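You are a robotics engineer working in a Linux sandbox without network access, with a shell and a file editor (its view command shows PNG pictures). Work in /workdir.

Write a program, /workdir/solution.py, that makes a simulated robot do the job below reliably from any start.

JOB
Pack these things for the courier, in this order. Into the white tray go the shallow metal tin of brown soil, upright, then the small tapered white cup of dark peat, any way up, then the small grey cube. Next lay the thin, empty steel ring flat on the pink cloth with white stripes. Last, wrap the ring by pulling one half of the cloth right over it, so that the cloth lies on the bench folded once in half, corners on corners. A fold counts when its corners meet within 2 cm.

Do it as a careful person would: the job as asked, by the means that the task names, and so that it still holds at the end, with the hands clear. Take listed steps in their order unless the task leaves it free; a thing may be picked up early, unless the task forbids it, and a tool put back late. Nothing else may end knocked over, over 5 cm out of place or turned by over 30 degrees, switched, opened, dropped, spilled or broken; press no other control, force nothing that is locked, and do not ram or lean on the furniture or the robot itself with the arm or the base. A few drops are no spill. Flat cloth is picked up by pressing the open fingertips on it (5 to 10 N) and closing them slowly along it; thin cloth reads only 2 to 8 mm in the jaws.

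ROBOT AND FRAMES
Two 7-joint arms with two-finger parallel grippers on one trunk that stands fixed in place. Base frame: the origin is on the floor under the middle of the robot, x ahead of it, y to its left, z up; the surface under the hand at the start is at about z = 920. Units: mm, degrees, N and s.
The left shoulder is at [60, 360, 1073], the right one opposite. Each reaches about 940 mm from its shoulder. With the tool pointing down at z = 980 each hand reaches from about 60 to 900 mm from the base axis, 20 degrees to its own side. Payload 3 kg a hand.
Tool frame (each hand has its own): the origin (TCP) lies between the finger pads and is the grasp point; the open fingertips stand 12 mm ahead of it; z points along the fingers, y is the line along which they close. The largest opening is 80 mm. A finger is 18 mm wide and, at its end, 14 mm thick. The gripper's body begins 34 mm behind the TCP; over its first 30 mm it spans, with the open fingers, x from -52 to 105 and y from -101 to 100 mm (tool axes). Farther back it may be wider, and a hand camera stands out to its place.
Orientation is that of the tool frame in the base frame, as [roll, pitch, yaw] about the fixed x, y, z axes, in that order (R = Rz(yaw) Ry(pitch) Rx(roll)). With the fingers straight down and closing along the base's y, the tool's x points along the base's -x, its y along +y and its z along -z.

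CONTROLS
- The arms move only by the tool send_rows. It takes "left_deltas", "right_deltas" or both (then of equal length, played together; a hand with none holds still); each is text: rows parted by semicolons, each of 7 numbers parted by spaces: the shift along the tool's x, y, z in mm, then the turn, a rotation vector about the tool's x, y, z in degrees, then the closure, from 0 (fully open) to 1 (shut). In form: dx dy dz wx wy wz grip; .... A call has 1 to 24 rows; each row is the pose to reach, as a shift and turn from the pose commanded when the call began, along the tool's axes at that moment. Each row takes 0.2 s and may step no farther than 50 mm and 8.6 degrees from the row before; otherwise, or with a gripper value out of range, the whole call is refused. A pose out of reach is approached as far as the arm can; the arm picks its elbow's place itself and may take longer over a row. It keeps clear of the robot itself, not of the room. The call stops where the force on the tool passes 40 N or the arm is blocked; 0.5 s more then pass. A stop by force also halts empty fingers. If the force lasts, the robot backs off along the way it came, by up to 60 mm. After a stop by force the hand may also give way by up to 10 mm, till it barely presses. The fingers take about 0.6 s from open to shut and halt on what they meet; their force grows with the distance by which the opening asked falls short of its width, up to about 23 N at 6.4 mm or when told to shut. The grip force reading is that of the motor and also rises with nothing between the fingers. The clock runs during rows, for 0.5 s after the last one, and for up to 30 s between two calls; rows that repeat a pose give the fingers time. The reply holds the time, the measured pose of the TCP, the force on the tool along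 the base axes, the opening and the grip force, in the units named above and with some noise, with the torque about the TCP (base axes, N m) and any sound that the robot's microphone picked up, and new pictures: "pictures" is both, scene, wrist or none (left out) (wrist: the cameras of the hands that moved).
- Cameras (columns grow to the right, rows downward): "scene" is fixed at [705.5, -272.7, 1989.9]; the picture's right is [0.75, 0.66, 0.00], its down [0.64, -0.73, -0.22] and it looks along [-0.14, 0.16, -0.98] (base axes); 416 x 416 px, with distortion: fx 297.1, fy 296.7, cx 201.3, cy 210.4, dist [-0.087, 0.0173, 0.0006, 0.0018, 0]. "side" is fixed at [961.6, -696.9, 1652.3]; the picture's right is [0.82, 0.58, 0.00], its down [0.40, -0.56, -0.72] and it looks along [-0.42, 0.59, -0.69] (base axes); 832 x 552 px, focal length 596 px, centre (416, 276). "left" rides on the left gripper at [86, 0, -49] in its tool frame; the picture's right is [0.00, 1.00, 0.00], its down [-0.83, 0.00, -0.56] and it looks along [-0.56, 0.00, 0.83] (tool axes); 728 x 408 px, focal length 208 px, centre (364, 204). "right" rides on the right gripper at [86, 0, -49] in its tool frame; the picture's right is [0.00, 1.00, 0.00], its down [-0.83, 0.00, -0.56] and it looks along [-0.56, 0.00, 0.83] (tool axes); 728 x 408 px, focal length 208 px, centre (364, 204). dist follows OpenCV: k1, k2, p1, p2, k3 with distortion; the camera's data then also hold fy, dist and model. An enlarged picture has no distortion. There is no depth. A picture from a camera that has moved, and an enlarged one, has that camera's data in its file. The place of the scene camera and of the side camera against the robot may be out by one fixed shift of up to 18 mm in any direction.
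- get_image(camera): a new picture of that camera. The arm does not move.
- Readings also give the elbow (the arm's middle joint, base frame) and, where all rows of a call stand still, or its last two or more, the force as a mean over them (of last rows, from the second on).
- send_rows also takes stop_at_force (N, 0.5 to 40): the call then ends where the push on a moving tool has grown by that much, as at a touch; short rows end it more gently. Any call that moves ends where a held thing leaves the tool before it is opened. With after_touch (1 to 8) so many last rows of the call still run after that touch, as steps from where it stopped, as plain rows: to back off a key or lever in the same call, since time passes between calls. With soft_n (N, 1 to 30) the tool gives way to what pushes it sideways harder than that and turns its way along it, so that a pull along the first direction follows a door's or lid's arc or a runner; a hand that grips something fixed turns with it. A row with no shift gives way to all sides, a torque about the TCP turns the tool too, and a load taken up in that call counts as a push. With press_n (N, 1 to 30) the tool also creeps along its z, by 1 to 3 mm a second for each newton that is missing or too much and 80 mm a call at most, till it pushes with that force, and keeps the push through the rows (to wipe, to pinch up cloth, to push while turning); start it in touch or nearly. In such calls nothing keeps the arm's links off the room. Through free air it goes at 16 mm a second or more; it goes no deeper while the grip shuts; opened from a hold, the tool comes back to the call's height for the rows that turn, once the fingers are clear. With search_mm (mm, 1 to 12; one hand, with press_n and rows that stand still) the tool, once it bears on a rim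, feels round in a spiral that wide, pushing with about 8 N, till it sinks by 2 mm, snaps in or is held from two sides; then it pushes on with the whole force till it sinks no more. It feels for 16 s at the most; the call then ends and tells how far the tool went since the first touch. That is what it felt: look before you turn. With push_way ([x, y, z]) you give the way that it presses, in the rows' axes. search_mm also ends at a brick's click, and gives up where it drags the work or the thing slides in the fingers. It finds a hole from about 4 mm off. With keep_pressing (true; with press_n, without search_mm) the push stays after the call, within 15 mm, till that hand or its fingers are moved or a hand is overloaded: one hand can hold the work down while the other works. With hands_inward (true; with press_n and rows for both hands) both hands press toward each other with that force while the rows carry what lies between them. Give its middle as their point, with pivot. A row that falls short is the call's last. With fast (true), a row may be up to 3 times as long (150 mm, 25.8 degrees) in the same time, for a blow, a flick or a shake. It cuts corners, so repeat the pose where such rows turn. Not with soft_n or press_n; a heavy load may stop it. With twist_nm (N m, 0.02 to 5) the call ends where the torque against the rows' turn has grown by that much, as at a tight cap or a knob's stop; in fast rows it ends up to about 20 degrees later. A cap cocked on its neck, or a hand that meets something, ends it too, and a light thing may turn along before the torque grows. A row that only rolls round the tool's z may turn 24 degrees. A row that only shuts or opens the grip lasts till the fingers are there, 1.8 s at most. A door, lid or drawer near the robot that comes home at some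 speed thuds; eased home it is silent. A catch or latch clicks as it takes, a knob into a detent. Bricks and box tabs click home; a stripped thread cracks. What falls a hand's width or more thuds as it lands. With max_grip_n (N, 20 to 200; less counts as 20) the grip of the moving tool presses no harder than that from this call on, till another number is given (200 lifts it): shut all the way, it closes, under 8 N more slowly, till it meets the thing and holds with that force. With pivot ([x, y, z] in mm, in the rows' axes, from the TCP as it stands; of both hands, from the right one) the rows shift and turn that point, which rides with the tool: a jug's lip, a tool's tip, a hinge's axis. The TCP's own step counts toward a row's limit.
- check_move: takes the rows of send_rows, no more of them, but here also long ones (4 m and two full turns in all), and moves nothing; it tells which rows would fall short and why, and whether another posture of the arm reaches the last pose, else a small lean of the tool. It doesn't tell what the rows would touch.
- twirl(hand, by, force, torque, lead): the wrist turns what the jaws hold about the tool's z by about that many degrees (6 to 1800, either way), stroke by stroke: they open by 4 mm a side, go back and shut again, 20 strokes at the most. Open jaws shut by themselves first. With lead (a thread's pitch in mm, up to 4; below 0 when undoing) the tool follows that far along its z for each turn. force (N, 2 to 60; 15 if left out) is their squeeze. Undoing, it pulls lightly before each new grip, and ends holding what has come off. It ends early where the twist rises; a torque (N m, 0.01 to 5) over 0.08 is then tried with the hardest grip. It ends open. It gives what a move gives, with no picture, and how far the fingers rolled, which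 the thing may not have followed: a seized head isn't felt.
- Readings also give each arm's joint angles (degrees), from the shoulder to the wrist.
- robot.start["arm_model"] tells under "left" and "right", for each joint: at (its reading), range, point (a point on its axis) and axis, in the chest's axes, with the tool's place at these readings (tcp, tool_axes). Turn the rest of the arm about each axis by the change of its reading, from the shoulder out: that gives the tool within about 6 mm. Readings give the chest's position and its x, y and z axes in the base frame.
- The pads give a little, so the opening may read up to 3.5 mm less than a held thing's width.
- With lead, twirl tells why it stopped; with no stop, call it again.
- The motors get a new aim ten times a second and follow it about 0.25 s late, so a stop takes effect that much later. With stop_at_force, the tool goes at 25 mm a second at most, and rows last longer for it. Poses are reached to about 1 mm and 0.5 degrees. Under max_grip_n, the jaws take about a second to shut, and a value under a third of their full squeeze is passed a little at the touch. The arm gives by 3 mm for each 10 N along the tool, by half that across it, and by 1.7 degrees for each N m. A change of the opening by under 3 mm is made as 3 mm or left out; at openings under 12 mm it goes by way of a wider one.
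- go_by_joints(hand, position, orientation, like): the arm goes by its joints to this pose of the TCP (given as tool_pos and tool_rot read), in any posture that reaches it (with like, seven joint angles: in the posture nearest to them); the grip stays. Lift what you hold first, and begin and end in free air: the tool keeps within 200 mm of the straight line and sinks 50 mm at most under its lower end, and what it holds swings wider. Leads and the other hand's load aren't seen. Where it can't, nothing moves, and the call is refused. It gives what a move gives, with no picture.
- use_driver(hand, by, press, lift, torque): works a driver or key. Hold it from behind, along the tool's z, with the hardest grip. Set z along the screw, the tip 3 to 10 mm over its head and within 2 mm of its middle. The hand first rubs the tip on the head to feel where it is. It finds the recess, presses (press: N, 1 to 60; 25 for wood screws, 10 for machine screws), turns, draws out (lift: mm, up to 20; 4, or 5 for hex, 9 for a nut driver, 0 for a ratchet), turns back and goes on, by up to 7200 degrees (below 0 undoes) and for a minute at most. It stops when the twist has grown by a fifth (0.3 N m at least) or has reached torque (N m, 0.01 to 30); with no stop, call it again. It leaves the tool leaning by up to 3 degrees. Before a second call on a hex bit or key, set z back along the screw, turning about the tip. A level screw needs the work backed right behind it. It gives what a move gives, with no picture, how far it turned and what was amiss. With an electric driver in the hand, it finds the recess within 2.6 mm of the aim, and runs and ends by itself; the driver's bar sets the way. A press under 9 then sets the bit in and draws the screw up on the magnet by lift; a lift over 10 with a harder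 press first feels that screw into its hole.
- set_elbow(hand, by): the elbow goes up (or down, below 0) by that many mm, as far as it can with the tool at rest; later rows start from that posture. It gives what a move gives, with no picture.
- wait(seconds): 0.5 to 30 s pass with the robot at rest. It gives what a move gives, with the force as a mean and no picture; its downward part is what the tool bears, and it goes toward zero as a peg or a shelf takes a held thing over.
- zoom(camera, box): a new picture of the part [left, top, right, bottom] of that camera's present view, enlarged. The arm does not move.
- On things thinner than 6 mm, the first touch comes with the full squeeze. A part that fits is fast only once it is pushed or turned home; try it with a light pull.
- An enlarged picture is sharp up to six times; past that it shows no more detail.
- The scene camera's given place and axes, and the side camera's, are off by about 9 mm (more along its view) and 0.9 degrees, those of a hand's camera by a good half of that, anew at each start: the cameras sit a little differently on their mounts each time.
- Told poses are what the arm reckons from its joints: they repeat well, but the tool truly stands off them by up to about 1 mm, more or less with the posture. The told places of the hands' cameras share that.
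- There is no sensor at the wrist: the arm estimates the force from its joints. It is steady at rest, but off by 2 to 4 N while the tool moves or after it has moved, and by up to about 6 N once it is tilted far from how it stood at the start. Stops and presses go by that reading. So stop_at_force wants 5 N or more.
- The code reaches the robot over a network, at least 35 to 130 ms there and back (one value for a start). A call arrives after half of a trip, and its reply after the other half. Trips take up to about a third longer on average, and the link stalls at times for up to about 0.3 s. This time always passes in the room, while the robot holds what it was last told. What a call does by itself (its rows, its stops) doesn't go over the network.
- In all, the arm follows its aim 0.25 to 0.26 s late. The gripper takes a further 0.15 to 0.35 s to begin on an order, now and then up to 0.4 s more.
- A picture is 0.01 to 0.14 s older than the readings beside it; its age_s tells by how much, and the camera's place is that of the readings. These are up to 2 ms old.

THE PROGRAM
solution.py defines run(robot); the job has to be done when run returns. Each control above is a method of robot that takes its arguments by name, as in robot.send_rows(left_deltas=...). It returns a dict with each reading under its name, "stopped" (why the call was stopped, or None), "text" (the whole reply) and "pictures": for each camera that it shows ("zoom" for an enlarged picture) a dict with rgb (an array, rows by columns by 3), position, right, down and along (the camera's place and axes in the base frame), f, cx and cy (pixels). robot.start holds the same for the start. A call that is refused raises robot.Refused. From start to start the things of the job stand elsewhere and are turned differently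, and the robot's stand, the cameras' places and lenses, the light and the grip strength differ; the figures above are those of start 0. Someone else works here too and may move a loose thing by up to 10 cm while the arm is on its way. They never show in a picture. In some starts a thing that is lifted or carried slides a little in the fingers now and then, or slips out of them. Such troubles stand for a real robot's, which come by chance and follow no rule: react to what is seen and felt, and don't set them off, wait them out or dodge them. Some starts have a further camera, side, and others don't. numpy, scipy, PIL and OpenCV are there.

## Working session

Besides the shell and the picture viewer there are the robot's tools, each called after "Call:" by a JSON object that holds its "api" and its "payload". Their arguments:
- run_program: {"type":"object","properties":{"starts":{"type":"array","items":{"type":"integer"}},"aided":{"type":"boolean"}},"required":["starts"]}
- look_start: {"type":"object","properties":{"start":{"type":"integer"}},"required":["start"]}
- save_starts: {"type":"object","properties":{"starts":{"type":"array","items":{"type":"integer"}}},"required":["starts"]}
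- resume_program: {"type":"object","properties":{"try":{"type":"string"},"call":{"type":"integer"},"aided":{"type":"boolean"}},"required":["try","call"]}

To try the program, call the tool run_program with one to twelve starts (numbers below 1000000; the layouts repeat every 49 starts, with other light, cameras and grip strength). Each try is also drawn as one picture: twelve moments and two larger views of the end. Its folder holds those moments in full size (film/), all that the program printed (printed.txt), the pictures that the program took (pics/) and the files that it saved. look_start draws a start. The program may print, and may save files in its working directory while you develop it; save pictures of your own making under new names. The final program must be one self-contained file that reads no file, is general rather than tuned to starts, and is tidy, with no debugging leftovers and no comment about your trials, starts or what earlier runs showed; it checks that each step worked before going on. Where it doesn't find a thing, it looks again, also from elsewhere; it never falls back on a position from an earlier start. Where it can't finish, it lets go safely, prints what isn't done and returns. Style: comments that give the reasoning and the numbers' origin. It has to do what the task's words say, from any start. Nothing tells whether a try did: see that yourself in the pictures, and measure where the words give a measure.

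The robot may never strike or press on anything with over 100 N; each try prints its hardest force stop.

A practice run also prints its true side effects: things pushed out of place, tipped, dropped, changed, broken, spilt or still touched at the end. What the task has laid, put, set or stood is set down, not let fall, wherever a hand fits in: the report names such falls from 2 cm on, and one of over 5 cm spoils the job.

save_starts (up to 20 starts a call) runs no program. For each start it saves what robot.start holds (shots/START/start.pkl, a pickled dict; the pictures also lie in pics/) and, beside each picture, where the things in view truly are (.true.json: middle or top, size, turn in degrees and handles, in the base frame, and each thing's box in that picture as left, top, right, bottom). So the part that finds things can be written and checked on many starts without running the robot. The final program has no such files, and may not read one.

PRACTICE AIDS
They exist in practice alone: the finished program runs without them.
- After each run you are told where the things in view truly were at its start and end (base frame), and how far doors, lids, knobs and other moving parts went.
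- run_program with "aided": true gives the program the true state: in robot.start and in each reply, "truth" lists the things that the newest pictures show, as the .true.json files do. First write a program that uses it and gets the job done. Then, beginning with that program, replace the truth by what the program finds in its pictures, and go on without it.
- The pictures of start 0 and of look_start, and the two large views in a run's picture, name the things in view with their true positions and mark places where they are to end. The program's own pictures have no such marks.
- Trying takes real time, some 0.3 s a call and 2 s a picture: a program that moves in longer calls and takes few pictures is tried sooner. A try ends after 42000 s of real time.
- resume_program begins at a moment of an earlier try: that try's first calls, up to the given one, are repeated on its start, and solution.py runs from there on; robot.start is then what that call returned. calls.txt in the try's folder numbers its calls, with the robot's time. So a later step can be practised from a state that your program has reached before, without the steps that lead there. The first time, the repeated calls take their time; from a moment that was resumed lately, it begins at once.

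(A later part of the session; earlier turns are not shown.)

View /workdir/view/a898.png

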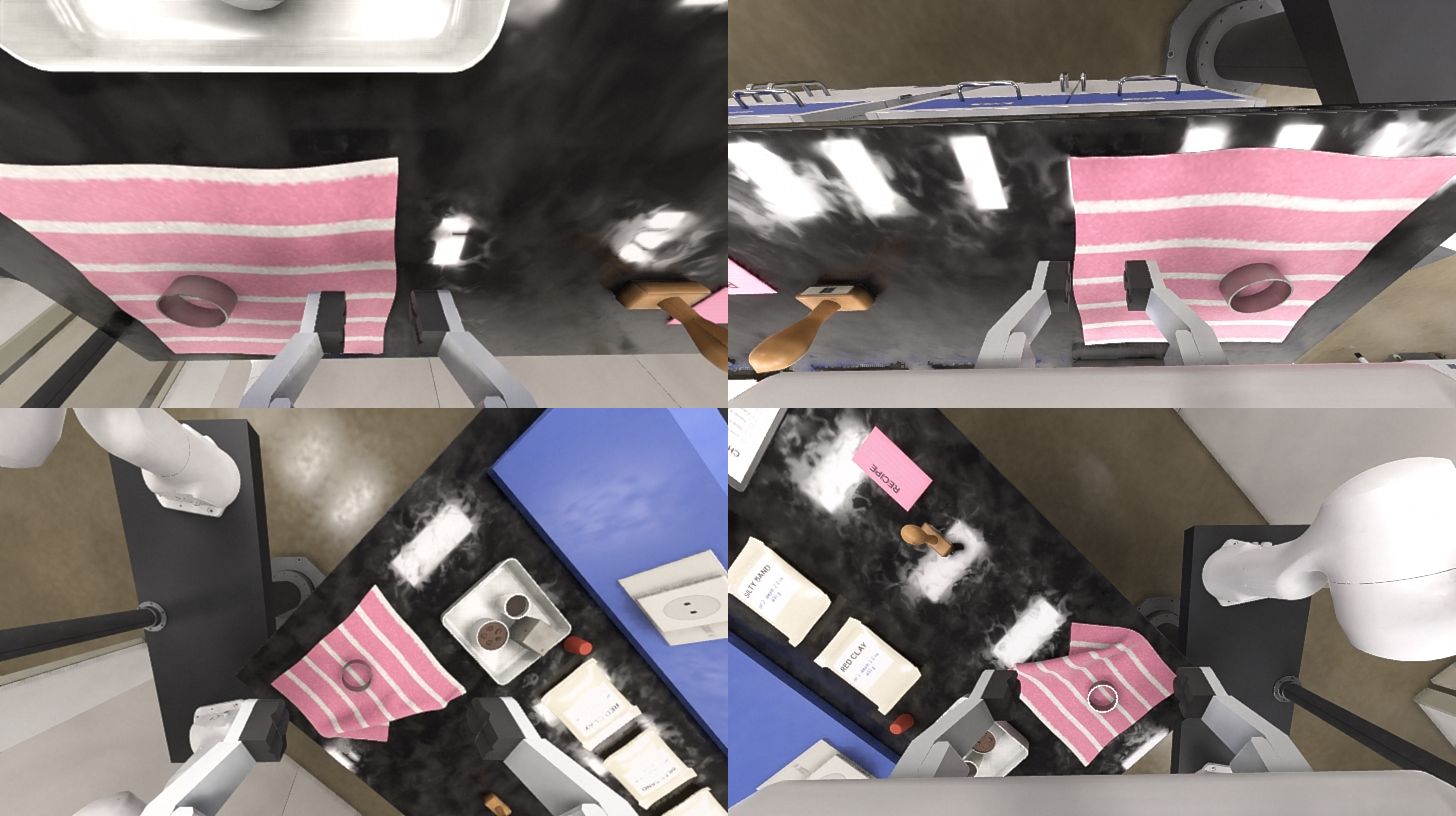

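```bash
cd /workdir/dev; sed -n 760,1030p final.py
```

```text
    def bulge(self, views, place, outward):
        """The edges are wavy: how far the one that should pass through this place lies beyond it."""
        reach = pink_reach(views, place, outward, 18)  # the width of a finger
        hem = ((self.corners - self.pink) @ outward).max()
        return 0.0 if reach is None else np.clip(reach + hem, -12, 12)

    def shift(self, views, place, half=60):
        """How far the cloth round this place has moved since; None if that can't be told."""
        now = pinkness(views, Sheet(place, half, CLOTH_TOP, 1.0))
        size = len(now) + 2 * self.SEARCH
        then = cv2.getRectSubPix(self.pattern, (size, size), tuple(map(float, place - self.sheet.origin[:2])))
        scores = cv2.matchTemplate(then, now, cv2.TM_CCORR) / (abs(now).sum() + 1)
        best = self.SEARCH - np.argwhere(scores > scores.max() - 0.01)[:, ::-1]
        # A score of 0.7 is 85 % of the cells alike. With an edge out of sight the peak is a long ridge.
        clear = scores.max() > 0.7 and np.ptp(best, axis=0).max() < 15 and abs(best).max() < self.SEARCH
        return best.mean(0) if clear else None


def find_clutter(views, known):
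    """Bags, bungs and the like (up to 30 mm high), and wooden things (the stamp: 80 mm)."""
    def patch(height, test):
        sheet = Sheet(AREA_MIDDLE, AREA_HALF, BENCH + height, 4.0)
        passed, seen = agreed(views, sheet, test)
        apart = np.all([near(sheet.points() - [0, 0, height]) > 25 for near in known], 0)
        # A glare lies elsewhere in each view, so only real things pass in nearly all of them.
        return sheet, sheet.grown(sheet.shrunk((passed >= 0.8 * seen) & (seen > 2) & apart, 4), 10)

    return [Clutter(*patch(10, lambda colours: colours.warm | (colours.grey > 160) & ~colours.pink), 30),
            Clutter(*patch(50, lambda colours: colours.warm), 80)]


def find_rail(views):
    """Fit the rail so that the rays along the border of its blue just graze it."""
    sheet = Sheet(AREA_MIDDLE + [200, 0], AREA_HALF + 300, BENCH + 20, 6.0)
    passed, seen = agreed(views, sheet, lambda colours: colours.blue | (colours.grey > 170))
    blue = agreed(views, sheet, lambda colours: colours.blue)[0]
    # The sockets on it are white. The fit starts from the blue patch that all views agree on.
    patch = largest(sheet.shrunk((passed == seen) & (blue >= 2), 6))
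    if patch.sum() * sheet.cell ** 2 < 100 * 100:
        return None
    places = sheet.places(patch)
    starts, ways = [], []
    for view in views:
        mask = largest(cv2.morphologyEx(Colours(view.rgb).blue.astype(np.uint8), cv2.MORPH_OPEN, np.ones((3, 3))))
        if mask.sum() > 2000:
            pixels = cv2.findContours(mask.astype(np.uint8), cv2.RETR_EXTERNAL, cv2.CHAIN_APPROX_NONE)[0][0][::3, 0]
            pixels = pixels[view.open[pixels[:, 1], pixels[:, 0]] > 0]
            place, frame = view.frame()
            ways.append(np.c_[pixels, np.ones(len(pixels))] @ np.linalg.inv(view.lens).T @ frame.T)
            starts.append(np.tile(place, (len(pixels), 1)))
    starts, ways = np.vstack(starts)[:, None], np.vstack(ways)[:, None]
    heights = BENCH + np.linspace(0, Rail.HEIGHT, 14)[:, None]
    rays = starts + ways * (heights - starts[..., 2:]) / ways[..., 2:]
    rays = rays[(ways[:, 0, 2] < 0) & (norm(rays[:, 0, :2]) < 1300)]

    def misses(x):
        return Rail(x[:2], x[2]).gap(rays).min(1).clip(-60, 60)

    def guess(yaw):
        along, across = ((places @ spin(yaw)).T)
        near_side = np.percentile(across, 1 if across.mean() > 0 else 99)
        return np.r_[spin(yaw) @ [np.percentile(along, 0.5), near_side + np.sign(across.mean()) * Rail.FOOT], yaw]

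    def best(tries, scale):
        x = min(tries, key=lambda x: np.minimum(abs(misses(x)), 25).sum())
        return least_squares(misses, x, loss="cauchy", f_scale=scale, x_scale=[1, 1, 0.2]).x

    x = best(map(guess, range(-90, 90, 4)), 10)
    # A socket or an arm may cut the patch short, so the end is sought all along the line.
    x = best((x + np.r_[along * heading(x[2]), 0] for along in range(-900, 301, 15)), 10)
    x = best([x], 2)
    return Rail(x[:2], x[2])


# ---------------------------------------------------------------- the arms


def wrist(hand, poses):
    """Where the forearm ends. From the arm's model: 207 mm behind the TCP, 88 mm off its axis."""
    along = axes(poses)[..., 2]
    flange = poses[..., :3] - 207 * along
    back = SHOULDER[hand] - flange
    back -= (back * along).sum(-1, keepdims=True) * along
    return flange + 88 * back / norm(back)[..., None]


def forearm(hand, poses):
    """Points under the forearm, which is 110 mm thick and bows sideways. At worst it lies level."""
    joint = wrist(hand, poses)
    frame = spin(bearing(SHOULDER[hand] - joint))
    level = joint[:, None, :2] + grid(range(0, 161, 40), range(-80, 81, 40)) @ np.swapaxes(frame, -1, -2)
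    return np.dstack([level, np.broadcast_to(joint[:, 2:] - 60, level.shape[:2])])


def twist(hand, poses):
    """About what the last joint reads; it runs from -209 to 119."""
    return SIDE[hand] * (poses[..., 3] - bearing(poses[..., :2] - SHOULDER[hand][:2]))


def unwound(hand, poses, near=-45):
    """The poses with their yaw counted so that the last joint reads as near as can be to this."""
    poses = np.array(poses, float)
    poses[..., 3] -= SIDE[hand] * 360 * np.round((twist(hand, poses) - near) / 360)
    return poses


def strain(hand, poses):
    """A cost that is 0 for easy poses, about 10 at the arm's limits and steep beyond them."""
    span = norm(wrist(hand, poses) - SHOULDER[hand])  # 719 when stretched, 170 when folded up
    excess = np.stack([(span - 680) / 32, (260 - span) / 80, (abs(twist(hand, poses) + 45) - 125) / 27])
    return 10 * (np.maximum(excess, 0) ** 3).sum(0) + 100 * (excess > 1.1).any(0)


def drawn_in(hand, pose):
    """The pose, drawn toward the shoulder till the arm has 70 mm of reach to spare."""
    pose = unwound(hand, pose)
    while norm(wrist(hand, pose) - SHOULDER[hand]) > 650:
        pose[:2] -= 10 * unit(pose[:2] - SHOULDER[hand][:2])
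    return pose


def steps(path, pace):
    """Poses along the path's straight legs, no farther apart than pace (mm, degrees, mm of opening)."""
    poses = []
    for a, b in zip(path, path[1:]):
        count = max(norm(b[:3] - a[:3]) / pace[0], norm(b[3:5] - a[3:5]) / pace[1], abs(b[5] - a[5]) / pace[2])
        if count > 0.05:
            poses.extend(np.linspace(a, b, int(np.ceil(count)) + 1)[1:])
    return np.array(poses or path[-1:])


# Steps for a row of 0.2 s. The robot allows 50 mm and 8.6 degrees.
BRISK, STEADY, GENTLE = (45, 8, 80), (28, 6, 80), (10, 3, 80)


def paced(path, pace):
    """Poses along a path, one to a row. The arm lags by a row, so it rests a row at each bend."""
    return np.vstack([[*steps([a, b], pace), b] for a, b in zip(path, path[1:]) if abs(a - b).max() > 2] or path[-1:])


class Rig:
    """The robot, moved by poses in the base frame."""

    def __init__(self, robot):
        self.robot = robot
        self.pose = {hand: np.r_[np.zeros(5), 80.0] for hand in HANDS}
        self.frame = {}
        self.load = {hand: None for hand in HANDS}  # points of what a hand holds, in its frame
        self.knocks = 0  # how often a move has ended on something that wasn't seen
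        self.note(robot.start)
        pictures = robot.start["pictures"]
        # The job sheet tells how far off the cameras' given places and axes may be.
        self.cameras = {hand: Camera(pictures[hand]["rgb"], 4, 0.5) for hand in HANDS}
        self.cameras["scene"] = Camera(pictures["scene"]["rgb"], 20, 1)
        self.scene = pictures["scene"]

    def note(self, reply):
        self.reading = reply
        for hand in HANDS:
            frame = Rotation.from_euler("xyz", reply[hand + "_tool_rot"], degrees=True).as_matrix()
            yaw, tilt = bearing(frame[:2, 1]) - 90, bearing(np.array([-frame[2, 2], frame[2, 0]]))
            pose = np.r_[reply[hand + "_tool_pos"], yaw, tilt, self.pose[hand][5]]
            self.pose[hand] = unwound(hand, pose, reply[hand + "_joint angles"][6])
            self.frame[hand] = frame

    def width(self, hand):
        return self.reading[hand + "_grip_width"]

    def rows(self, hand, poses):
        """The poses as rows for the robot, which count from the tool as it stands."""
        frame = self.frame[hand]
        turns = Rotation.from_matrix(frame.T @ axes(poses)).as_rotvec(degrees=True)
        for before, turn in zip(turns, turns[1:]):
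            if norm(turn - before) > 270:  # past half a turn, go on the same way round
                turn -= 360 * unit(turn)
        table = np.c_[(poses[:, :3] - self.pose[hand][:3]) @ frame, turns, 1 - poses[:, 5].clip(0, 80) / 80]
        return "; ".join(" ".join(f"{value:.3f}" for value in row) for row in table)

    def can_follow(self, *stages):
        """Ask the robot whether it can make these moves, each a path for one hand or both, in turn."""
        poses = {hand: [pose] for hand, pose in self.pose.items()}
        for paths in stages:
            for hand, path in paths.items():
                poses[hand].extend(paced([poses[hand][-1], *path], BRISK))
            count = max(map(len, poses.values()))
            for rows in poses.values():
                rows.extend(rows[-1:] * (count - len(rows)))
        # The check takes 24 rows, of any length: the bends, and the rest spread evenly.
        moving = np.diff(list(poses.values()), axis=1).any(2)
        bends = 1 + np.flatnonzero((moving[:, :-1] & ~moving[:, 1:]).any(0))[:20]
        some = np.union1d(bends, np.linspace(count - 1, 1, 24 - len(bends)).round()).astype(int)
        reply = self.robot.check_move(**{hand + "_deltas": self.rows(hand, np.array(rows)[some])
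                                         for hand, rows in poses.items()})
        return "fall short" not in reply["text"]

    def play(self, poses, **options):
        """Send each hand its poses, one to a row. Returns why they were cut short, or None."""
        count = max(map(len, poses.values()))
        calls = int(np.ceil(count / 24))
        for numbers in np.array_split(np.arange(count), calls):
            part = {hand: rows[np.minimum(numbers, len(rows) - 1)] for hand, rows in poses.items()}
            reply = self.robot.send_rows(**{hand + "_deltas": self.rows(hand, rows) for hand, rows in part.items()},
                                         **options)
            for hand, rows in part.items():
                self.pose[hand][5] = rows[-1, 5]
            self.note(reply)
            if "left the tool" in (reply["stopped"] or ""):  # the jaws are still on their way to shut
                self.note(self.robot.wait(seconds=0.5))
            if reply["stopped"] or "out of reach" in reply["text"]:
                return reply["stopped"] or "out of reach"
        return None

    def move(self, paths, pace=BRISK):
        """Take each hand along its path."""
        if why := self.play({hand: paced([self.pose[hand], *path], pace) for hand, path in paths.items()}):
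            self.knocks += "force" in why or "blocked" in why
            if self.knocks > 2:
                raise Halt("the arms keep meeting something that isn't seen")
            raise Trouble(f"a move was cut short ({why})")

    def tried(self, paths):
        """The same where it may fail. Returns whether the hands got there."""
        with suppress(Trouble):
            self.move(paths)
            return True
        return False

    def lower(self, hand, pose):
        """Go over the pose and slowly down to it, or to a touch. Returns by how much it fell short."""
        start = self.pose[hand]
        # 7 N is just over what the force reading is off by while the arm moves.
        self.play({hand: steps([start, at_height(pose, start[2] - 5), pose], (5, 3, 80))}, stop_at_force=7)
        return self.pose[hand][2] - pose[2]

    def jaws(self, hand, opening, **options):
        """Open or shut the jaws; such a row lasts till they are there. Returns their width."""
        self.play({hand: opened(self.pose[hand], opening)[None]}, **options)
        return self.width(hand)

    def parts(self):
        """The convex parts of both arms, for leaving them out of pictures."""
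        parts = []
        ball = grid(*[(-55, 55)] * 3)  # the links are about 110 mm thick
        for hand, pose in self.pose.items():
            held = [] if self.load[hand] is None else [self.load[hand]]
            parts += [carried(part, pose) for part in fingers(self.width(hand)) + BODY + held]
            # The last joint tells which way the wrist lies. The forearm bows round it on the inner side.
            flange, last = pose[:3] - 207 * axes(pose)[:, 2], self.reading[hand + "_joint angles"][6]
            back, outward = heading(np.array([last, last + 90])) * (1, SIDE[hand]) @ axes(pose).T[:2]
            elbow, joint = np.array(self.reading[hand + "_elbow"]), flange + 88 * back
            bow = joint - 75 * outward
            for link in ([SHOULDER[hand], elbow], [elbow, joint, bow, (elbow + 2 * bow) / 3], [joint, flange]):
                parts.append(np.vstack([point + ball for point in link]))
        return parts

    def view(self, hand, picture=None):
        picture = picture or self.robot.get_image(camera=hand)["pictures"][hand]
        return View(self.cameras[hand], picture, self.parts())

    def scene_view(self, middle, half):
        """The scene camera's view of a square of the bench; enlarged, it has no distortion."""
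        scene = self.scene
        corners = np.c_[middle + grid((-half, half), (-half, half)), np.full(4, BENCH)] - scene["position"]
        q = corners @ np.array([scene["right"], scene["down"], scene["along"]]).T
        pixels = (scene["f"] * q[:, :2] / q[:, 2:] + [scene["cx"], scene["cy"]]).clip(0, scene["rgb"].shape[1::-1])
        box = [int(value) for value in (*pixels.min(0), *pixels.max(0))]
        return View(self.cameras["scene"], self.robot.zoom(camera="scene", box=box)["pictures"]["zoom"], self.parts())


# ---------------------------------------------------------------- planning
```

```bash
cd /workdir/dev; sed -n 1030,1380p final.py
```

```text
# ---------------------------------------------------------------- planning

HOPELESS = 80  # a cost that means a collision of some millimetres, or a pose out of reach
GRAZE = 25  # the cost of a gap of 1 mm; any nearer, a finger may catch the wall that a fallen thing lies at
HOVER = 45  # from this far over a thing the hand's camera sees all of its top
CARRY = 45  # a load's foot goes this far over the bench: 15 mm over the tray's rim
TILTS = (0, 10, 20, 30, 40, -10, -15, -20, -30)  # leaning clears the rail and lengthens the reach


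def crowding(points, obstacles, margin=5.0):
    """A cost for each set of points: 30 for a touch, and a third of that for each margin more."""
    return sum(30 * np.exp(-obstacle.gap(points).min(-1) / margin) for obstacle in obstacles)


def arm_crowding(hand, poses, obstacles, margin=5.0, load=None):
    """The crowding of the hand and the forearm at each pose, the bench's share included."""
    points = hand_points(poses[:, 5].max())
    body = carried(np.vstack(BODY), poses)
    bench = 30 * np.exp((BENCH - body[..., 2].min(-1)) / margin)
    points = carried(points if load is None else np.vstack([points, load]), poses)
    standing = [obstacle for obstacle in obstacles if not isinstance(obstacle, Column)]
    return bench + crowding(points, obstacles, margin) + crowding(forearm(hand, poses), standing, margin)


def grip_crowding(hand, grips, kind, obstacles):
    """At a grip the room that the fingers sweep counts too, or they might close over the tray's thin wall."""
    swept = np.vstack(fingers(2 * kind.half[1]) + fingers(2 * kind.half[1] + 14))
    return arm_crowding(hand, grips, obstacles, load=swept)


def cheapest(poses, costs, rest):
    """The best pose, with its cost. The dear rest of the cost is reckoned only where it can matter."""
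    order, best = np.argsort(costs), (np.inf, None)
    for start in range(0, len(order), 100):
        batch = order[start:start + 100]
        if costs[batch[0]] > min(best[0], HOPELESS):
            break
        totals = costs[batch] + rest(poses[batch])
        if totals.min() < min(best[0], HOPELESS):
            best = totals.min(), poses[batch[totals.argmin()]]
    return best


def best_grip(hand, thing, tilt, obstacles):
    """The best pose with this tilt for taking hold of a thing, with its cost."""
    kind = thing.kind
    # Beside the rail a thing may be taken off its middle, and one with sides also a little askew:
    # the jaws then turn it square.
    if kind.period:
        side, skew, offset = grid(range(0, 360, 90), range(-20, 21, 5), range(-20, 21, 5)).T
        yaw, slant = thing.yaw + side + skew, np.radians(abs(skew))
        # A lying cup is rather taken across its axis. Its ends slant, so it is 12 mm longer in the jaws.
        endwise = kind.lying * (side % 180 > 0)
        width = 2 * (kind.half[1] / np.cos(slant) + (abs(offset) + 9) * np.tan(slant)) + 12 * endwise
        costs = 0.25 * abs(skew) + 0.05 * offset ** 2 + 12 * endwise  # held off its middle, it may swing out
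        costs += HOPELESS * ((width > 70) | kind.lying & (abs(offset) > 5))
    else:
        yaw, offset = grid(range(0, 360, 10), (-6, 0, 6)).T
        width, costs = np.full(len(yaw), 2 * kind.half[1]), abs(offset)
    lean = np.radians(abs(tilt))
    floor = thing.foot
    # The cube is tall enough to be taken over the tray's rim, where the jaws can't catch the wall along with it.
    if kind is CUBE and any(isinstance(tray, Thing) and tray.kind is TRAY and tray.gap(thing.points()).min() < 25
                            for tray in obstacles):
        floor = BENCH + TRAY.height
    z = max(thing.foot + kind.grip, floor + 12 * np.cos(lean) + 9.5 * np.sin(lean) + 4)  # the tips stay 4 mm up
    poses = np.c_[thing.xy + offset[:, None] * heading(yaw), np.tile([z, 0, tilt], (len(yaw), 1)),
                  np.minimum(width + 16, 80)]
    poses[:, 3] = yaw
    poses = unwound(hand, poses)
    # With the camera's side down, the camera sees the thing at a poor angle.
    costs = costs + strain(hand, poses) + max(0.06 * tilt, -0.2 * tilt) + 0.004 * abs(twist(hand, poses))

    def rest(batch):
        tight = grip_crowding(hand, batch, kind, obstacles)
        tight += HOPELESS * kind.lying * (tight > GRAZE)
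        return tight + crowding(carried(np.vstack(BODY), batch), [thing], 2.5)

    return cheapest(poses, costs, rest)


def holding(thing, grip, pose):
    """The thing as it stands when the hand that took it at the grip is at this pose."""
    turn = pose[3] - grip[3]
    return replace(thing, xy=pose[:2] + spin(turn) @ (thing.xy - grip[:2]), yaw=thing.yaw + turn,
                   foot=thing.foot + pose[2] - grip[2])


def load_points(thing, grip):
    return (thing.points() - grip[:3]) @ axes(grip)


def best_set_down(hand, thing, grip, places, obstacles, reserved):
    """The best pose, with its cost, for setting a held thing down on one of the places.

    The tilt stays that of the grip, so the thing stays upright. The reserved things aren't
    there yet: the fingers may use their room, the thing may not.
    """
    number, turn = grid(range(len(places)), range(0, 360, 15)).T
    offset = norm(thing.xy - grip[:2]) * heading(bearing(thing.xy - grip[:2]) + turn)
    poses = np.tile(opened(grip, 2 * thing.kind.half[1] + 10), (len(turn), 1))
    poses[:, :2] = places[number.astype(int), :2] - offset
    poses[:, 2] += places[0, 2] - thing.foot
    poses[:, 3] += turn
    poses = unwound(hand, poses)
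    load = load_points(thing, grip)
    tips = np.vstack(fingers(poses[0, 5]))[::2]
    costs = (strain(hand, poses) + 0.006 * abs(poses[:, 3] - grip[3])
             + crowding(carried(load, poses), [*obstacles, *reserved], 4)
             + 0.5 * crowding(carried(tips, poses), obstacles, 4))
    return cheapest(poses, costs, lambda batch: arm_crowding(hand, batch, obstacles, 4))


def best_transfer(thing, places, obstacles, reserved, barred):
    """The hand, the grip and the pose for setting down that serve best together."""
    grips = [(*best_grip(hand, thing, tilt, obstacles), hand) for hand in HANDS for tilt in TILTS
             if (hand, tilt) not in barred]
    best = (np.inf, None)
    for cost, grip, hand in sorted(grips, key=lambda option: option[0]):
        cost += 0.02 * max(0, -SIDE[hand] * thing.xy[1])  # each hand rather keeps to its side
        if cost < best[0] - 1:
            more, end = best_set_down(hand, thing, grip, places, obstacles, reserved)
            best = min(best, (cost + more, hand, grip, end), key=lambda option: option[0])
    if best[1] is None:
        raise Trouble(f"no hand has the room and the reach for the {thing.kind.name}")
    return best[1:]


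def best_peek(thing, yaws, obstacles):
    """The hand and the pose over a fallen thing, at one of these yaws. The camera sees the side that faces it."""
    def cost(option):
        hand, pose = option
        return strain(hand, pose) + arm_crowding(hand, pose[None], obstacles)[0]

    return min(((hand, unwound(hand, np.r_[thing.xy, thing.foot + thing.kind.height + HOVER, yaw, 0, 80]))
                for hand in HANDS for yaw in yaws), key=cost)


def best_righting(thing, place, obstacles):
    """The hand, the shape between its jaws, the grip and the pose for setting a thing down with its x upward.

    The jaws take it across and swing it about their own line, as far as the hand clears the bench.
    The tin tips onto its base past 25 degrees, the cube past 45; the farther it is swung, the softer it settles.
    From upside down the tin takes two goes, and the first has to pass 65 degrees to lay it on its side.
    Where it has rolled against something, the first go only carries it into the open, by its ends.
    """
    swings = [(180, -15, 50), (180, 0, 50), (0, 40, -25), (0, 20, -25)]  # the camera's side, and two tilts
    if thing.kind is CUBE:
        swings = [(180, -25, 50), (0, 50, -25)]
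    elif thing.kind is UPTURNED_TIN:
        swings = [(side, *tilts) for side in range(0, 360, 20) for tilts in ((-25, 50), (50, -25))]
    elif thing.kind is LYING_TIN:
        swings += [(side, tilt, tilt) for side in (90, 270) for tilt in (-15, 0, 20)]
    options = []
    # A higher grip clears the tray's rim, but holds less surely.
    for hand, (side, tilt, swung), higher in itertools.product(HANDS, swings, (0, 5, 10)):
        held = ENDWISE_TIN if swung == tilt else thing.kind
        grip = np.r_[thing.xy, thing.foot + held.grip + higher, thing.yaw + side, tilt, 2 * held.half[1] + 14]
        z = CLOTH_TOP + higher + (held.grip if held is ENDWISE_TIN else 25)
        poses = unwound(hand, [grip, *(np.r_[place, z, yaw, swung, 80] for yaw in range(0, 360, 15))])
        tight = grip_crowding(hand, poses[:1], held, obstacles)[0]
        if tight < GRAZE:
            costs = strain(hand, poses) + 0.006 * abs(poses[:, 3] - poses[0, 3]) - 0.1 * abs(swung - tilt)
            ends = costs[1:] + arm_crowding(hand, poses[1:], obstacles)
            cost = costs[0] + tight + ends.min() + 2 * higher + 10 * (held is ENDWISE_TIN)
            options.append((cost, hand, held, poses[0], poses[1 + ends.argmin()]))
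    cost, *best = min(options, key=lambda option: option[0], default=[np.inf])
    if cost > HOPELESS:
        raise Trouble(f"the {thing.kind.name} has fallen where no hand can stand it up")
    return best


def route(hand, start, goal, obstacles, least=0, load=None, ground=None):
    """A path from pose to pose, as low and short as leaves room: up, across by one bend, and down.

    It rises by least or more. A load rather stays over the ground, a hull known to be bench.
    """
    way = goal - start
    aside = heading(bearing(way) + 90)
    rises = [rise for rise in (0, 15, 35, 60, 100, 150) if rise >= least]
    options = []
    for rise, along, swerve, turn in grid(rises, (0.2, 0.5, 0.8), range(-150, 151, 50), (0, 0.5, 1)):
        z = min(start[2], goal[2]) + rise
        bend = np.r_[start[:2] + along * way[:2] + swerve * aside, max(z, start[2] + along * way[2]),
                     start[3:5] + turn * way[3:5], goal[5]]
        path = [at_height(start, max(start[2], z)), bend, at_height(goal, max(goal[2], z)), goal]
        legs = np.diff([start, *path], axis=0)
        cost = 0.15 * np.maximum(norm(legs[:, :3]) / STEADY[0], norm(legs[:, 3:5]) / STEADY[1]).sum() + 0.02 * rise
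        if load is not None:  # what slips falls far from a height, and farther past the bench's edge
            cost += 0.3 * rise + max(0, (ground.equations @ np.r_[bend[:2], 1]).max())
        options.append((cost, path))
    ends = np.array([start, goal])  # what is tight there can't be helped
    tight, strained = arm_crowding(hand, ends, obstacles, 7, load).max(), strain(hand, ends).max()
    best = (np.inf, None)
    for cost, path in sorted(options, key=lambda option: option[0]):
        if cost > best[0] - 1:
            break
        poses = steps(path[:3], (20, 12, 80))
        crowd = arm_crowding(hand, poses, obstacles, 7, load)
        cost += max(crowd.max() - tight, 0) + 0.1 * crowd.sum() + 3 * max(strain(hand, poses).max() - strained, 0)
        best = min(best, (cost, path), key=lambda option: option[0])
    return best[1]


def best_hook(ring, obstacles):
    """The hand and the two poses for hooking a fingertip into a far ring and drawing it nearer."""
    options = []
    for hand in HANDS:
        way = ring.xy - SHOULDER[hand][:2]
        # By the arm's model, a tilt of 50 gives the longest reach that keeps the hand off the bench:
        # 930 mm. The tips' lower edge, 15 mm under the TCP, then dips 8 mm in behind the near wall.
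        reach = min(norm(way) - 18, 928)
        poses = unwound(hand, [np.r_[SHOULDER[hand][:2] + (reach - drawn) * unit(way), BENCH + RING.height + 7,
                                     bearing(way) + 180, 50, 0] for drawn in (0, 30, 60)])
        # The forearm lies low then, and must not pass over the tray's load.
        cost = arm_crowding(hand, poses, obstacles).max() + 2 * (norm(way) - 18 - reach)
        options.append((cost, hand, poses[0], poses[-1]))
    cost, *best = min(options, key=lambda option: option[0])
    if cost > HOPELESS / 2:
        raise Trouble("the ring lies out of reach")
    return best


# Seats in the tray's frame. They leave each thing about 10 mm all round, and its fingers too.
SEATS = {TIN: (0, -36), CUP: (-45, 28), CUBE: (45, 28)}


def seats(tray, away, packed):
    """The things at their seats, mirrored to suit what is packed and keep the tall cube from a place."""
    def mirrored(signs):
        return {kind: Thing(kind, tray.xy + spin(tray.yaw) @ (seat * signs), tray.yaw, TRAY_FLOOR)
                for kind, seat in SEATS.items()}

    def cost(things):
        return 5 * sum(norm(things[thing.kind].xy - thing.xy) for thing in packed) - norm(things[CUBE].xy - away)

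    return min(map(mirrored, grid((-1, 1), (-1, 1))), key=cost)


def tray_places(tray, kind):
    """Places on the tray's floor where the thing fits."""
    room = np.subtract(TRAY.half, TRAY_WALL + kind.half[0] + 5)
    places = tray.xy + grid(*(np.linspace(-half, half, int(half / 4) + 1) for half in room)) @ spin(tray.yaw).T
    return np.c_[places, np.full(len(places), TRAY_FLOOR)]


class Fold:
    """One way of folding: for each hand, the corner that it takes and the one that this goes onto."""
    # The jaws close across the edge. The outer fingertip has to stand 0 to 7 mm on the cloth: with
    # less the cloth pleats, with more the tab that the pinch turns over won't open again.
    OPENING, EDGE_INSET = 28, 17
    SIDE_INSET = 30  # nearer to the side, the corner curls over
    # The fingertips, 12 mm below the TCP, pinch on the cloth, and let go high enough for the tab to
    # drop out. The cloth that hangs from them then lays the pinched spot 18 mm ahead of the TCP.
    PINCH_Z, RELEASE_Z, LEAD = CLOTH_TOP + 12, CLOTH_TOP + 25, 18
    # The jaws then open to 40 mm and go on by this much, so that the rear finger strokes the tab flat.
    STROKE, STROKE_OPENING = 47, 40
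    SPREAD = 8  # arched over the ring, the upper half draws each of its corners in by about this much
    ARC = 105  # the free half is 135 mm long; a lower arc leaves it slack, so the other half lies still

    def __init__(self, source, target):
        self.source, self.target = dict(zip(HANDS, source)), dict(zip(HANDS, target))
        self.middle = np.mean([source, target], (0, 1))
        self.inset = dict.fromkeys(HANDS, self.EDGE_INSET)  # of the pinch, from the corner
        # Cloth is never quite square, and doesn't shear: a half can only be mirrored in a crease.
        # The corners miss least if that is halfway between square to the sides and along the edges.
        along = unit(np.sum(target - source, 0))
        edge = unit(source[0] + target[0] - source[1] - target[1])
        self.way = unit(2 * along - (along @ edge) * edge)
        self.left = unit(edge - (edge @ self.way) * self.way)

    def mirrored(self, place):
        return place - 2 * ((place - self.middle) @ self.way) * self.way

    def pose(self, hand, corner, along, z, tilt, opening):
        """A pose by a corner, with the jaws closing along the fold's way and the camera outward."""
        outward = SIDE[hand] * self.left
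        xy = corner + along * self.way - self.SIDE_INSET * outward
        return unwound(hand, np.r_[xy, z, bearing(-outward), tilt, opening])

    def ends(self, hand, obstacles):
        """The cost, and the poses of the pinch and the release at the tilts that suit them best."""
        def best(corner, along, z, dislike, stroke):
            poses, strokes = (
                np.array([self.pose(hand, *place, tilt, opening) for tilt in range(-20, 21, 5)])
                for *place, opening in ((corner, along, z, self.OPENING),
                                        (corner + stroke, along, self.PINCH_Z, self.STROKE_OPENING)))
            costs = dislike * abs(poses[:, 4]) + np.max(
                [strain(hand, part) + arm_crowding(hand, part, obstacles) for part in (poses, strokes)], 0)
            return costs.min(), poses[costs.argmin()]

        source, inset = self.source[hand], self.inset[hand]
        cost, pinch = best(source, inset, self.PINCH_Z, 0.4, 0)
        stroke = self.STROKE * self.way + self.SPREAD * SIDE[hand] * self.left
        more, release = best(self.mirrored(source), -inset - self.LEAD, self.RELEASE_Z, 0.2, stroke)
        return cost + more, pinch, release

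    def arc(self, pinch, release, first, last):
        """Poses along the arc from one angle to another, with the jaws shut."""
        angles = np.radians(np.linspace(first, last, int(abs(last - first) / 10) + 1))[:, None]
        poses = pinch + (release - pinch) * (1 - np.cos(angles)) / 2
        poses[:, 2] += self.ARC * np.sin(angles[:, 0])
        poses[:, 5] = 0
        return poses

    def ring_place(self):
        """On the half that stays, with its side 10 mm from the crease.

        There the cloth rises for the bend anyway. Nearer to the edge, the ring pulls the corners in.
        """
        return self.middle + (RING.half[0] + 10) * self.way


def folds(corners):
    """The ways of folding for which the hands stand side by side, each on its own side."""
    for i in range(4):
        a, b, c, d = np.roll(corners, i, 0)
        source, target = np.array([[a, b], [d, c]] if a[1] > b[1] else [[b, a], [c, d]])
        if abs(bearing(source[0] - source[1]) - 90) < 60:
            yield Fold(source, target)


# ---------------------------------------------------------------- the job

# A score is the share of an outline that shows as an edge. Stray edges line up with under half of it.
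FOUND, SURE = 0.47, 0.55
ALIKE = 0.8  # two looks at one face of the cube agree by 0.9 or more, two different faces by about 0.7 at most
FOLD_MISS = 20  # from the job sheet
GRIP_REACH = 905  # from the shoulder, at a tilt of 40
PARK = {hand: np.array([330, 480 * SIDE[hand], 1220, -45 * SIDE[hand], 10, 80.0]) for hand in HANDS}
# Two stands for the first look, counted from the cloth's middle. They turn the cameras every
# way, which is what tells a mount's errors from the cloth's place.
STANDS = [{"left": (0, 180, 1260, -90, 25, 80), "right": (10, -300, 1260, 20, 15, 80)},
          {"left": (-120, 490, 1270, -10, 12, 80), "right": (0, -80, 1260, 90, 25, 80)}]


class Job:
    def __init__(self, robot):
        self.rig = Rig(robot)
        self.fixed = [Column(hand) for hand in HANDS]
        self.things = {}
        self.cloth = self.rail = None
        self.ground = None  # the hull of what stands on the bench
        self.cube_top = None  # the marks on the face that the cube had up
        self.way = None  # the way in which the cloth's free half will go

    # ---- looking

    def obstacles(self, without=None):
        return self.fixed + [thing for kind, thing in self.things.items() if kind != without]
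```

```bash
cd /workdir; tail -28 runs/049_start899/calls.txt | tr '\n' ';'; echo; grep -l "lost the cloth" runs/*/printed.txt runs/*/log.txt 2>/dev/null; for r in 033_start499 040_start790; do echo == $r; grep -B8 -A3 "lost the cloth" runs/$r/log.txt | grep -v TRUTH | cut -c1-220 | head -14; done; ls runs | wc -l
```

```text
79 111.8 s get_image;80 111.9 s zoom;81 112.1 s check_move;82 115.7 s send_rows;83 115.7 s get_image;84 115.8 s get_image;85 115.9 s zoom;86 117.4 s send_rows;87 118.9 s send_rows;88 121.5 s send_rows;89 123.9 s send_rows;90 124.0 s get_image;91 124.1 s get_image;92 124.2 s zoom;93 126.5 s send_rows;94 128.3 s send_rows;95 130.3 s send_rows;96 131.6 s send_rows;97 133.1 s send_rows;98 134.6 s send_rows;99 136.1 s send_rows;100 136.2 s get_image;101 136.3 s get_image;102 136.3 s zoom;103 136.6 s check_move;104 139.7 s send_rows;105 139.7 s get_image;106 139.8 s zoom;
runs/023_start19/printed.txt
runs/023_start6/printed.txt
runs/033_start499/printed.txt
runs/040_start790/printed.txt
runs/042_start819/printed.txt
runs/044_start52/printed.txt
runs/044_start57/printed.txt
runs/044_start58/printed.txt
runs/044_start61/printed.txt
runs/044_start65/printed.txt
runs/049_start898/printed.txt
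runs/023_start19/log.txt
runs/023_start6/log.txt
runs/033_start499/log.txt
runs/040_start790/log.txt
runs/042_start819/log.txt
runs/044_start52/log.txt
runs/044_start57/log.txt
runs/044_start58/log.txt
runs/044_start61/log.txt
runs/044_start65/log.txt
== 033_start499
    #86 t124.5 rows 9 l [694.6  -2.2 934.5] F[ 0. -1.  7.] w0.0 g16 r [ 690.6 -243.5  933.8] F[-4. -0.  9.] w2.2 g20 
widths [0.0, 2.2]
widths [0.0, 2.2]
widths [0.0, 2.2]
    #87 t128.3 rows 9 l [693.8  -2.2 996.4] F[ 1. -0. -1.] w29.8 g0 r [ 690.3 -244.2  995.3] F[-2.  1. -0.] w29.8 g0 
Trying again: a hand lost the cloth.
    #88 t130.8 rows 10 l [ 523.    72.2 1260.9] F[-2.  1. -0.] w80.0 g0 
    #89 t133.4 rows 10 r [ 556.9 -289.6 1261. ] F[-2. -0. -0.] w80.0 g0 
cloth found [ 408.6   26.8  417.5 -272.   712.9 -270.4  705.5   23.9]
== 040_start790
    #86 t133.9 rows 9 l [375.5   5.8 933.7] F[-0.  2.  8.] w0.0 g20 r [ 372.8 -234.1  933.8] F[ 2. -1.  5.] w2.2 g26 
widths [0.0, 2.2]
widths [0.0, 2.2]
widths [0.0, 2.2]
    #87 t137.5 rows 9 l [376.2   6.1 997.3] F[-2.  1.  1.] w30.0 g0 r [ 372.6 -234.4  997.6] F[-0.  1. -1.] w30.0 g0 
Trying again: a hand lost the cloth.
    #88 t140.1 rows 10 l [ 505.6   52.6 1260.2] F[-1.  2.  0.] w80.1 g0 
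    #89 t142.7 rows 10 r [ 506.9 -287.5 1259.5] F[-1. -1.  2.] w80.1 g0 
cloth found [ 358.5   33.6  347.9 -261.8  644.  -278.6  658.5   22. ]
313
```

```bash
cd /workdir; cat > solution.py <<'E'
def run(robot):
    print(robot.start["text"][:1500])
E
```

```text
(no output)
```

Call:
{"api": "resume_program", "payload": {"try": "049_start898", "call": 104}}

```text
start 898: the program ran to its end; ended at 160 s after 0 calls; force stops 0; side effects: bench cloth is still touched; picture: runs/050_start898/film.png
truly, at the start (base frame, mm): wet soil tin middle [704.0, 205.0, 934.0], turned 40.0 degrees; sample tray middle [715.0, 12.0, 935.0], turned -47.0 degrees; peat crucible middle [579.0, 120.0, 940.0], turned 12.0 degrees; test mortar cube middle [705.0, 374.0, 945.0], turned -64.0 degrees; specimen ring middle [677.0, -226.0, 930.0], turned -21.0 degrees; dish cloth middle [452.0, -129.0, 921.0], its own corners [[455.0, 93.0, 921.0], [239.0, -119.0, 921.0], [448.0, -340.0, 921.0], [664.0, -127.0, 921.0]], 100% lying open; island right side top [566.0, -141.0, 920.0], turned -135.0 degrees; rubber stamp middle [750.0, -424.0, 959.0], turned -45.0 degrees; red clay sample bag middle [920.0, -170.0, 929.0]; rubber bung middle [872.0, -37.0, 934.0], turned -135.0 degrees; index card middle [820.0, -552.0, 921.0], turned -45.0 degrees
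truly, at the end (base frame, mm): wet soil tin middle [689.0, -9.0, 938.0], turned 35.0 degrees; sample tray middle [715.0, 12.0, 935.0], turned -47.0 degrees; peat crucible middle [720.0, 49.0, 944.0], turned 86.0 degrees; test mortar cube middle [763.0, -7.0, 949.0], turned -34.0 degrees; specimen ring middle [430.0, -96.0, 931.0], turned -22.0 degrees; dish cloth middle [459.0, -130.0, 921.0], its own corners [[471.0, 89.0, 921.0], [247.0, -115.0, 921.0], [444.0, -333.0, 921.0], [661.0, -126.0, 921.0]], 98% lying open; island right side top [566.0, -141.0, 920.0], turned -135.0 degrees; rubber bung middle [872.0, -37.0, 934.0], turned -135.0 degrees; red clay sample bag middle [920.0, -170.0, 929.0]; rubber stamp middle [750.0, -424.0, 959.0], turned -45.0 degrees; core cabinet left drawer middle [461.0, -149.0, 613.0], slid to 0.0 (shut 0.0, open 360.0); core cabinet right drawer middle [671.0, -359.0, 613.0], slid to 0.0 (shut 0.0, open 360.0); index card middle [820.0, -552.0, 921.0], turned -45.0 degrees
truly, parts that move: core cabinet left drawer slides from 0 (shut) to 360 (open) mm: 0 at the start, 0 to 0 on the way, 0 at the end; core cabinet right drawer slides from 0 (shut) to 360 (open) mm: 0 at the start, 0 to 0 on the way, 0 at the end
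clock: 160.2
left_tool_pos: [631.9, -139.5, 934.9]
left_tool_rot: [-180.0, -0.1, 44.3]
left_force: [0.7, -1.1, 1.2]
left_mean force: [-0.28, -0.84, 7.11]
left_torque: [0.44, -0.04, -0.01]
left_grip_width: 3.1
left_grasp_force: 1.0
left_joint angles: [28.8, 48.9, 19.3, 67.1, -15.8, 66.5, -87.5]
left_elbow: [300.1, 197.1, 1222.0]
right_tool_pos: [458.7, -304.5, 934.2]
right_tool_rot: [179.8, 0.5, -136.0]
right_force: [0.9, -0.9, 1.6]
right_mean force: [0.8, -0.13, 6.95]
right_torque: [0.19, 0.09, 0.05]
right_grip_width: 4.1
right_grasp_force: 0.1
right_joint angles: [16.6, -11.7, -9.2, 154.8, -2.4, 36.5, -34.5]
right_elbow: [79.0, -368.1, 1398.7]
left joints allow a turn about the tool's z of: [130.0, -220.0]
right joints allow a turn about the tool's z of: [160.0, -180.0]
chest position: [0.1, -0.2, 1073.1]
chest axes: [[1.0, 0.0, 0.0], [0.0, 1.0, 0.0], [0.0, 0.0, 1.0]]
stopped in row 7 (left hand): the held thing left the tool; the commanded pose is now the measured one
```

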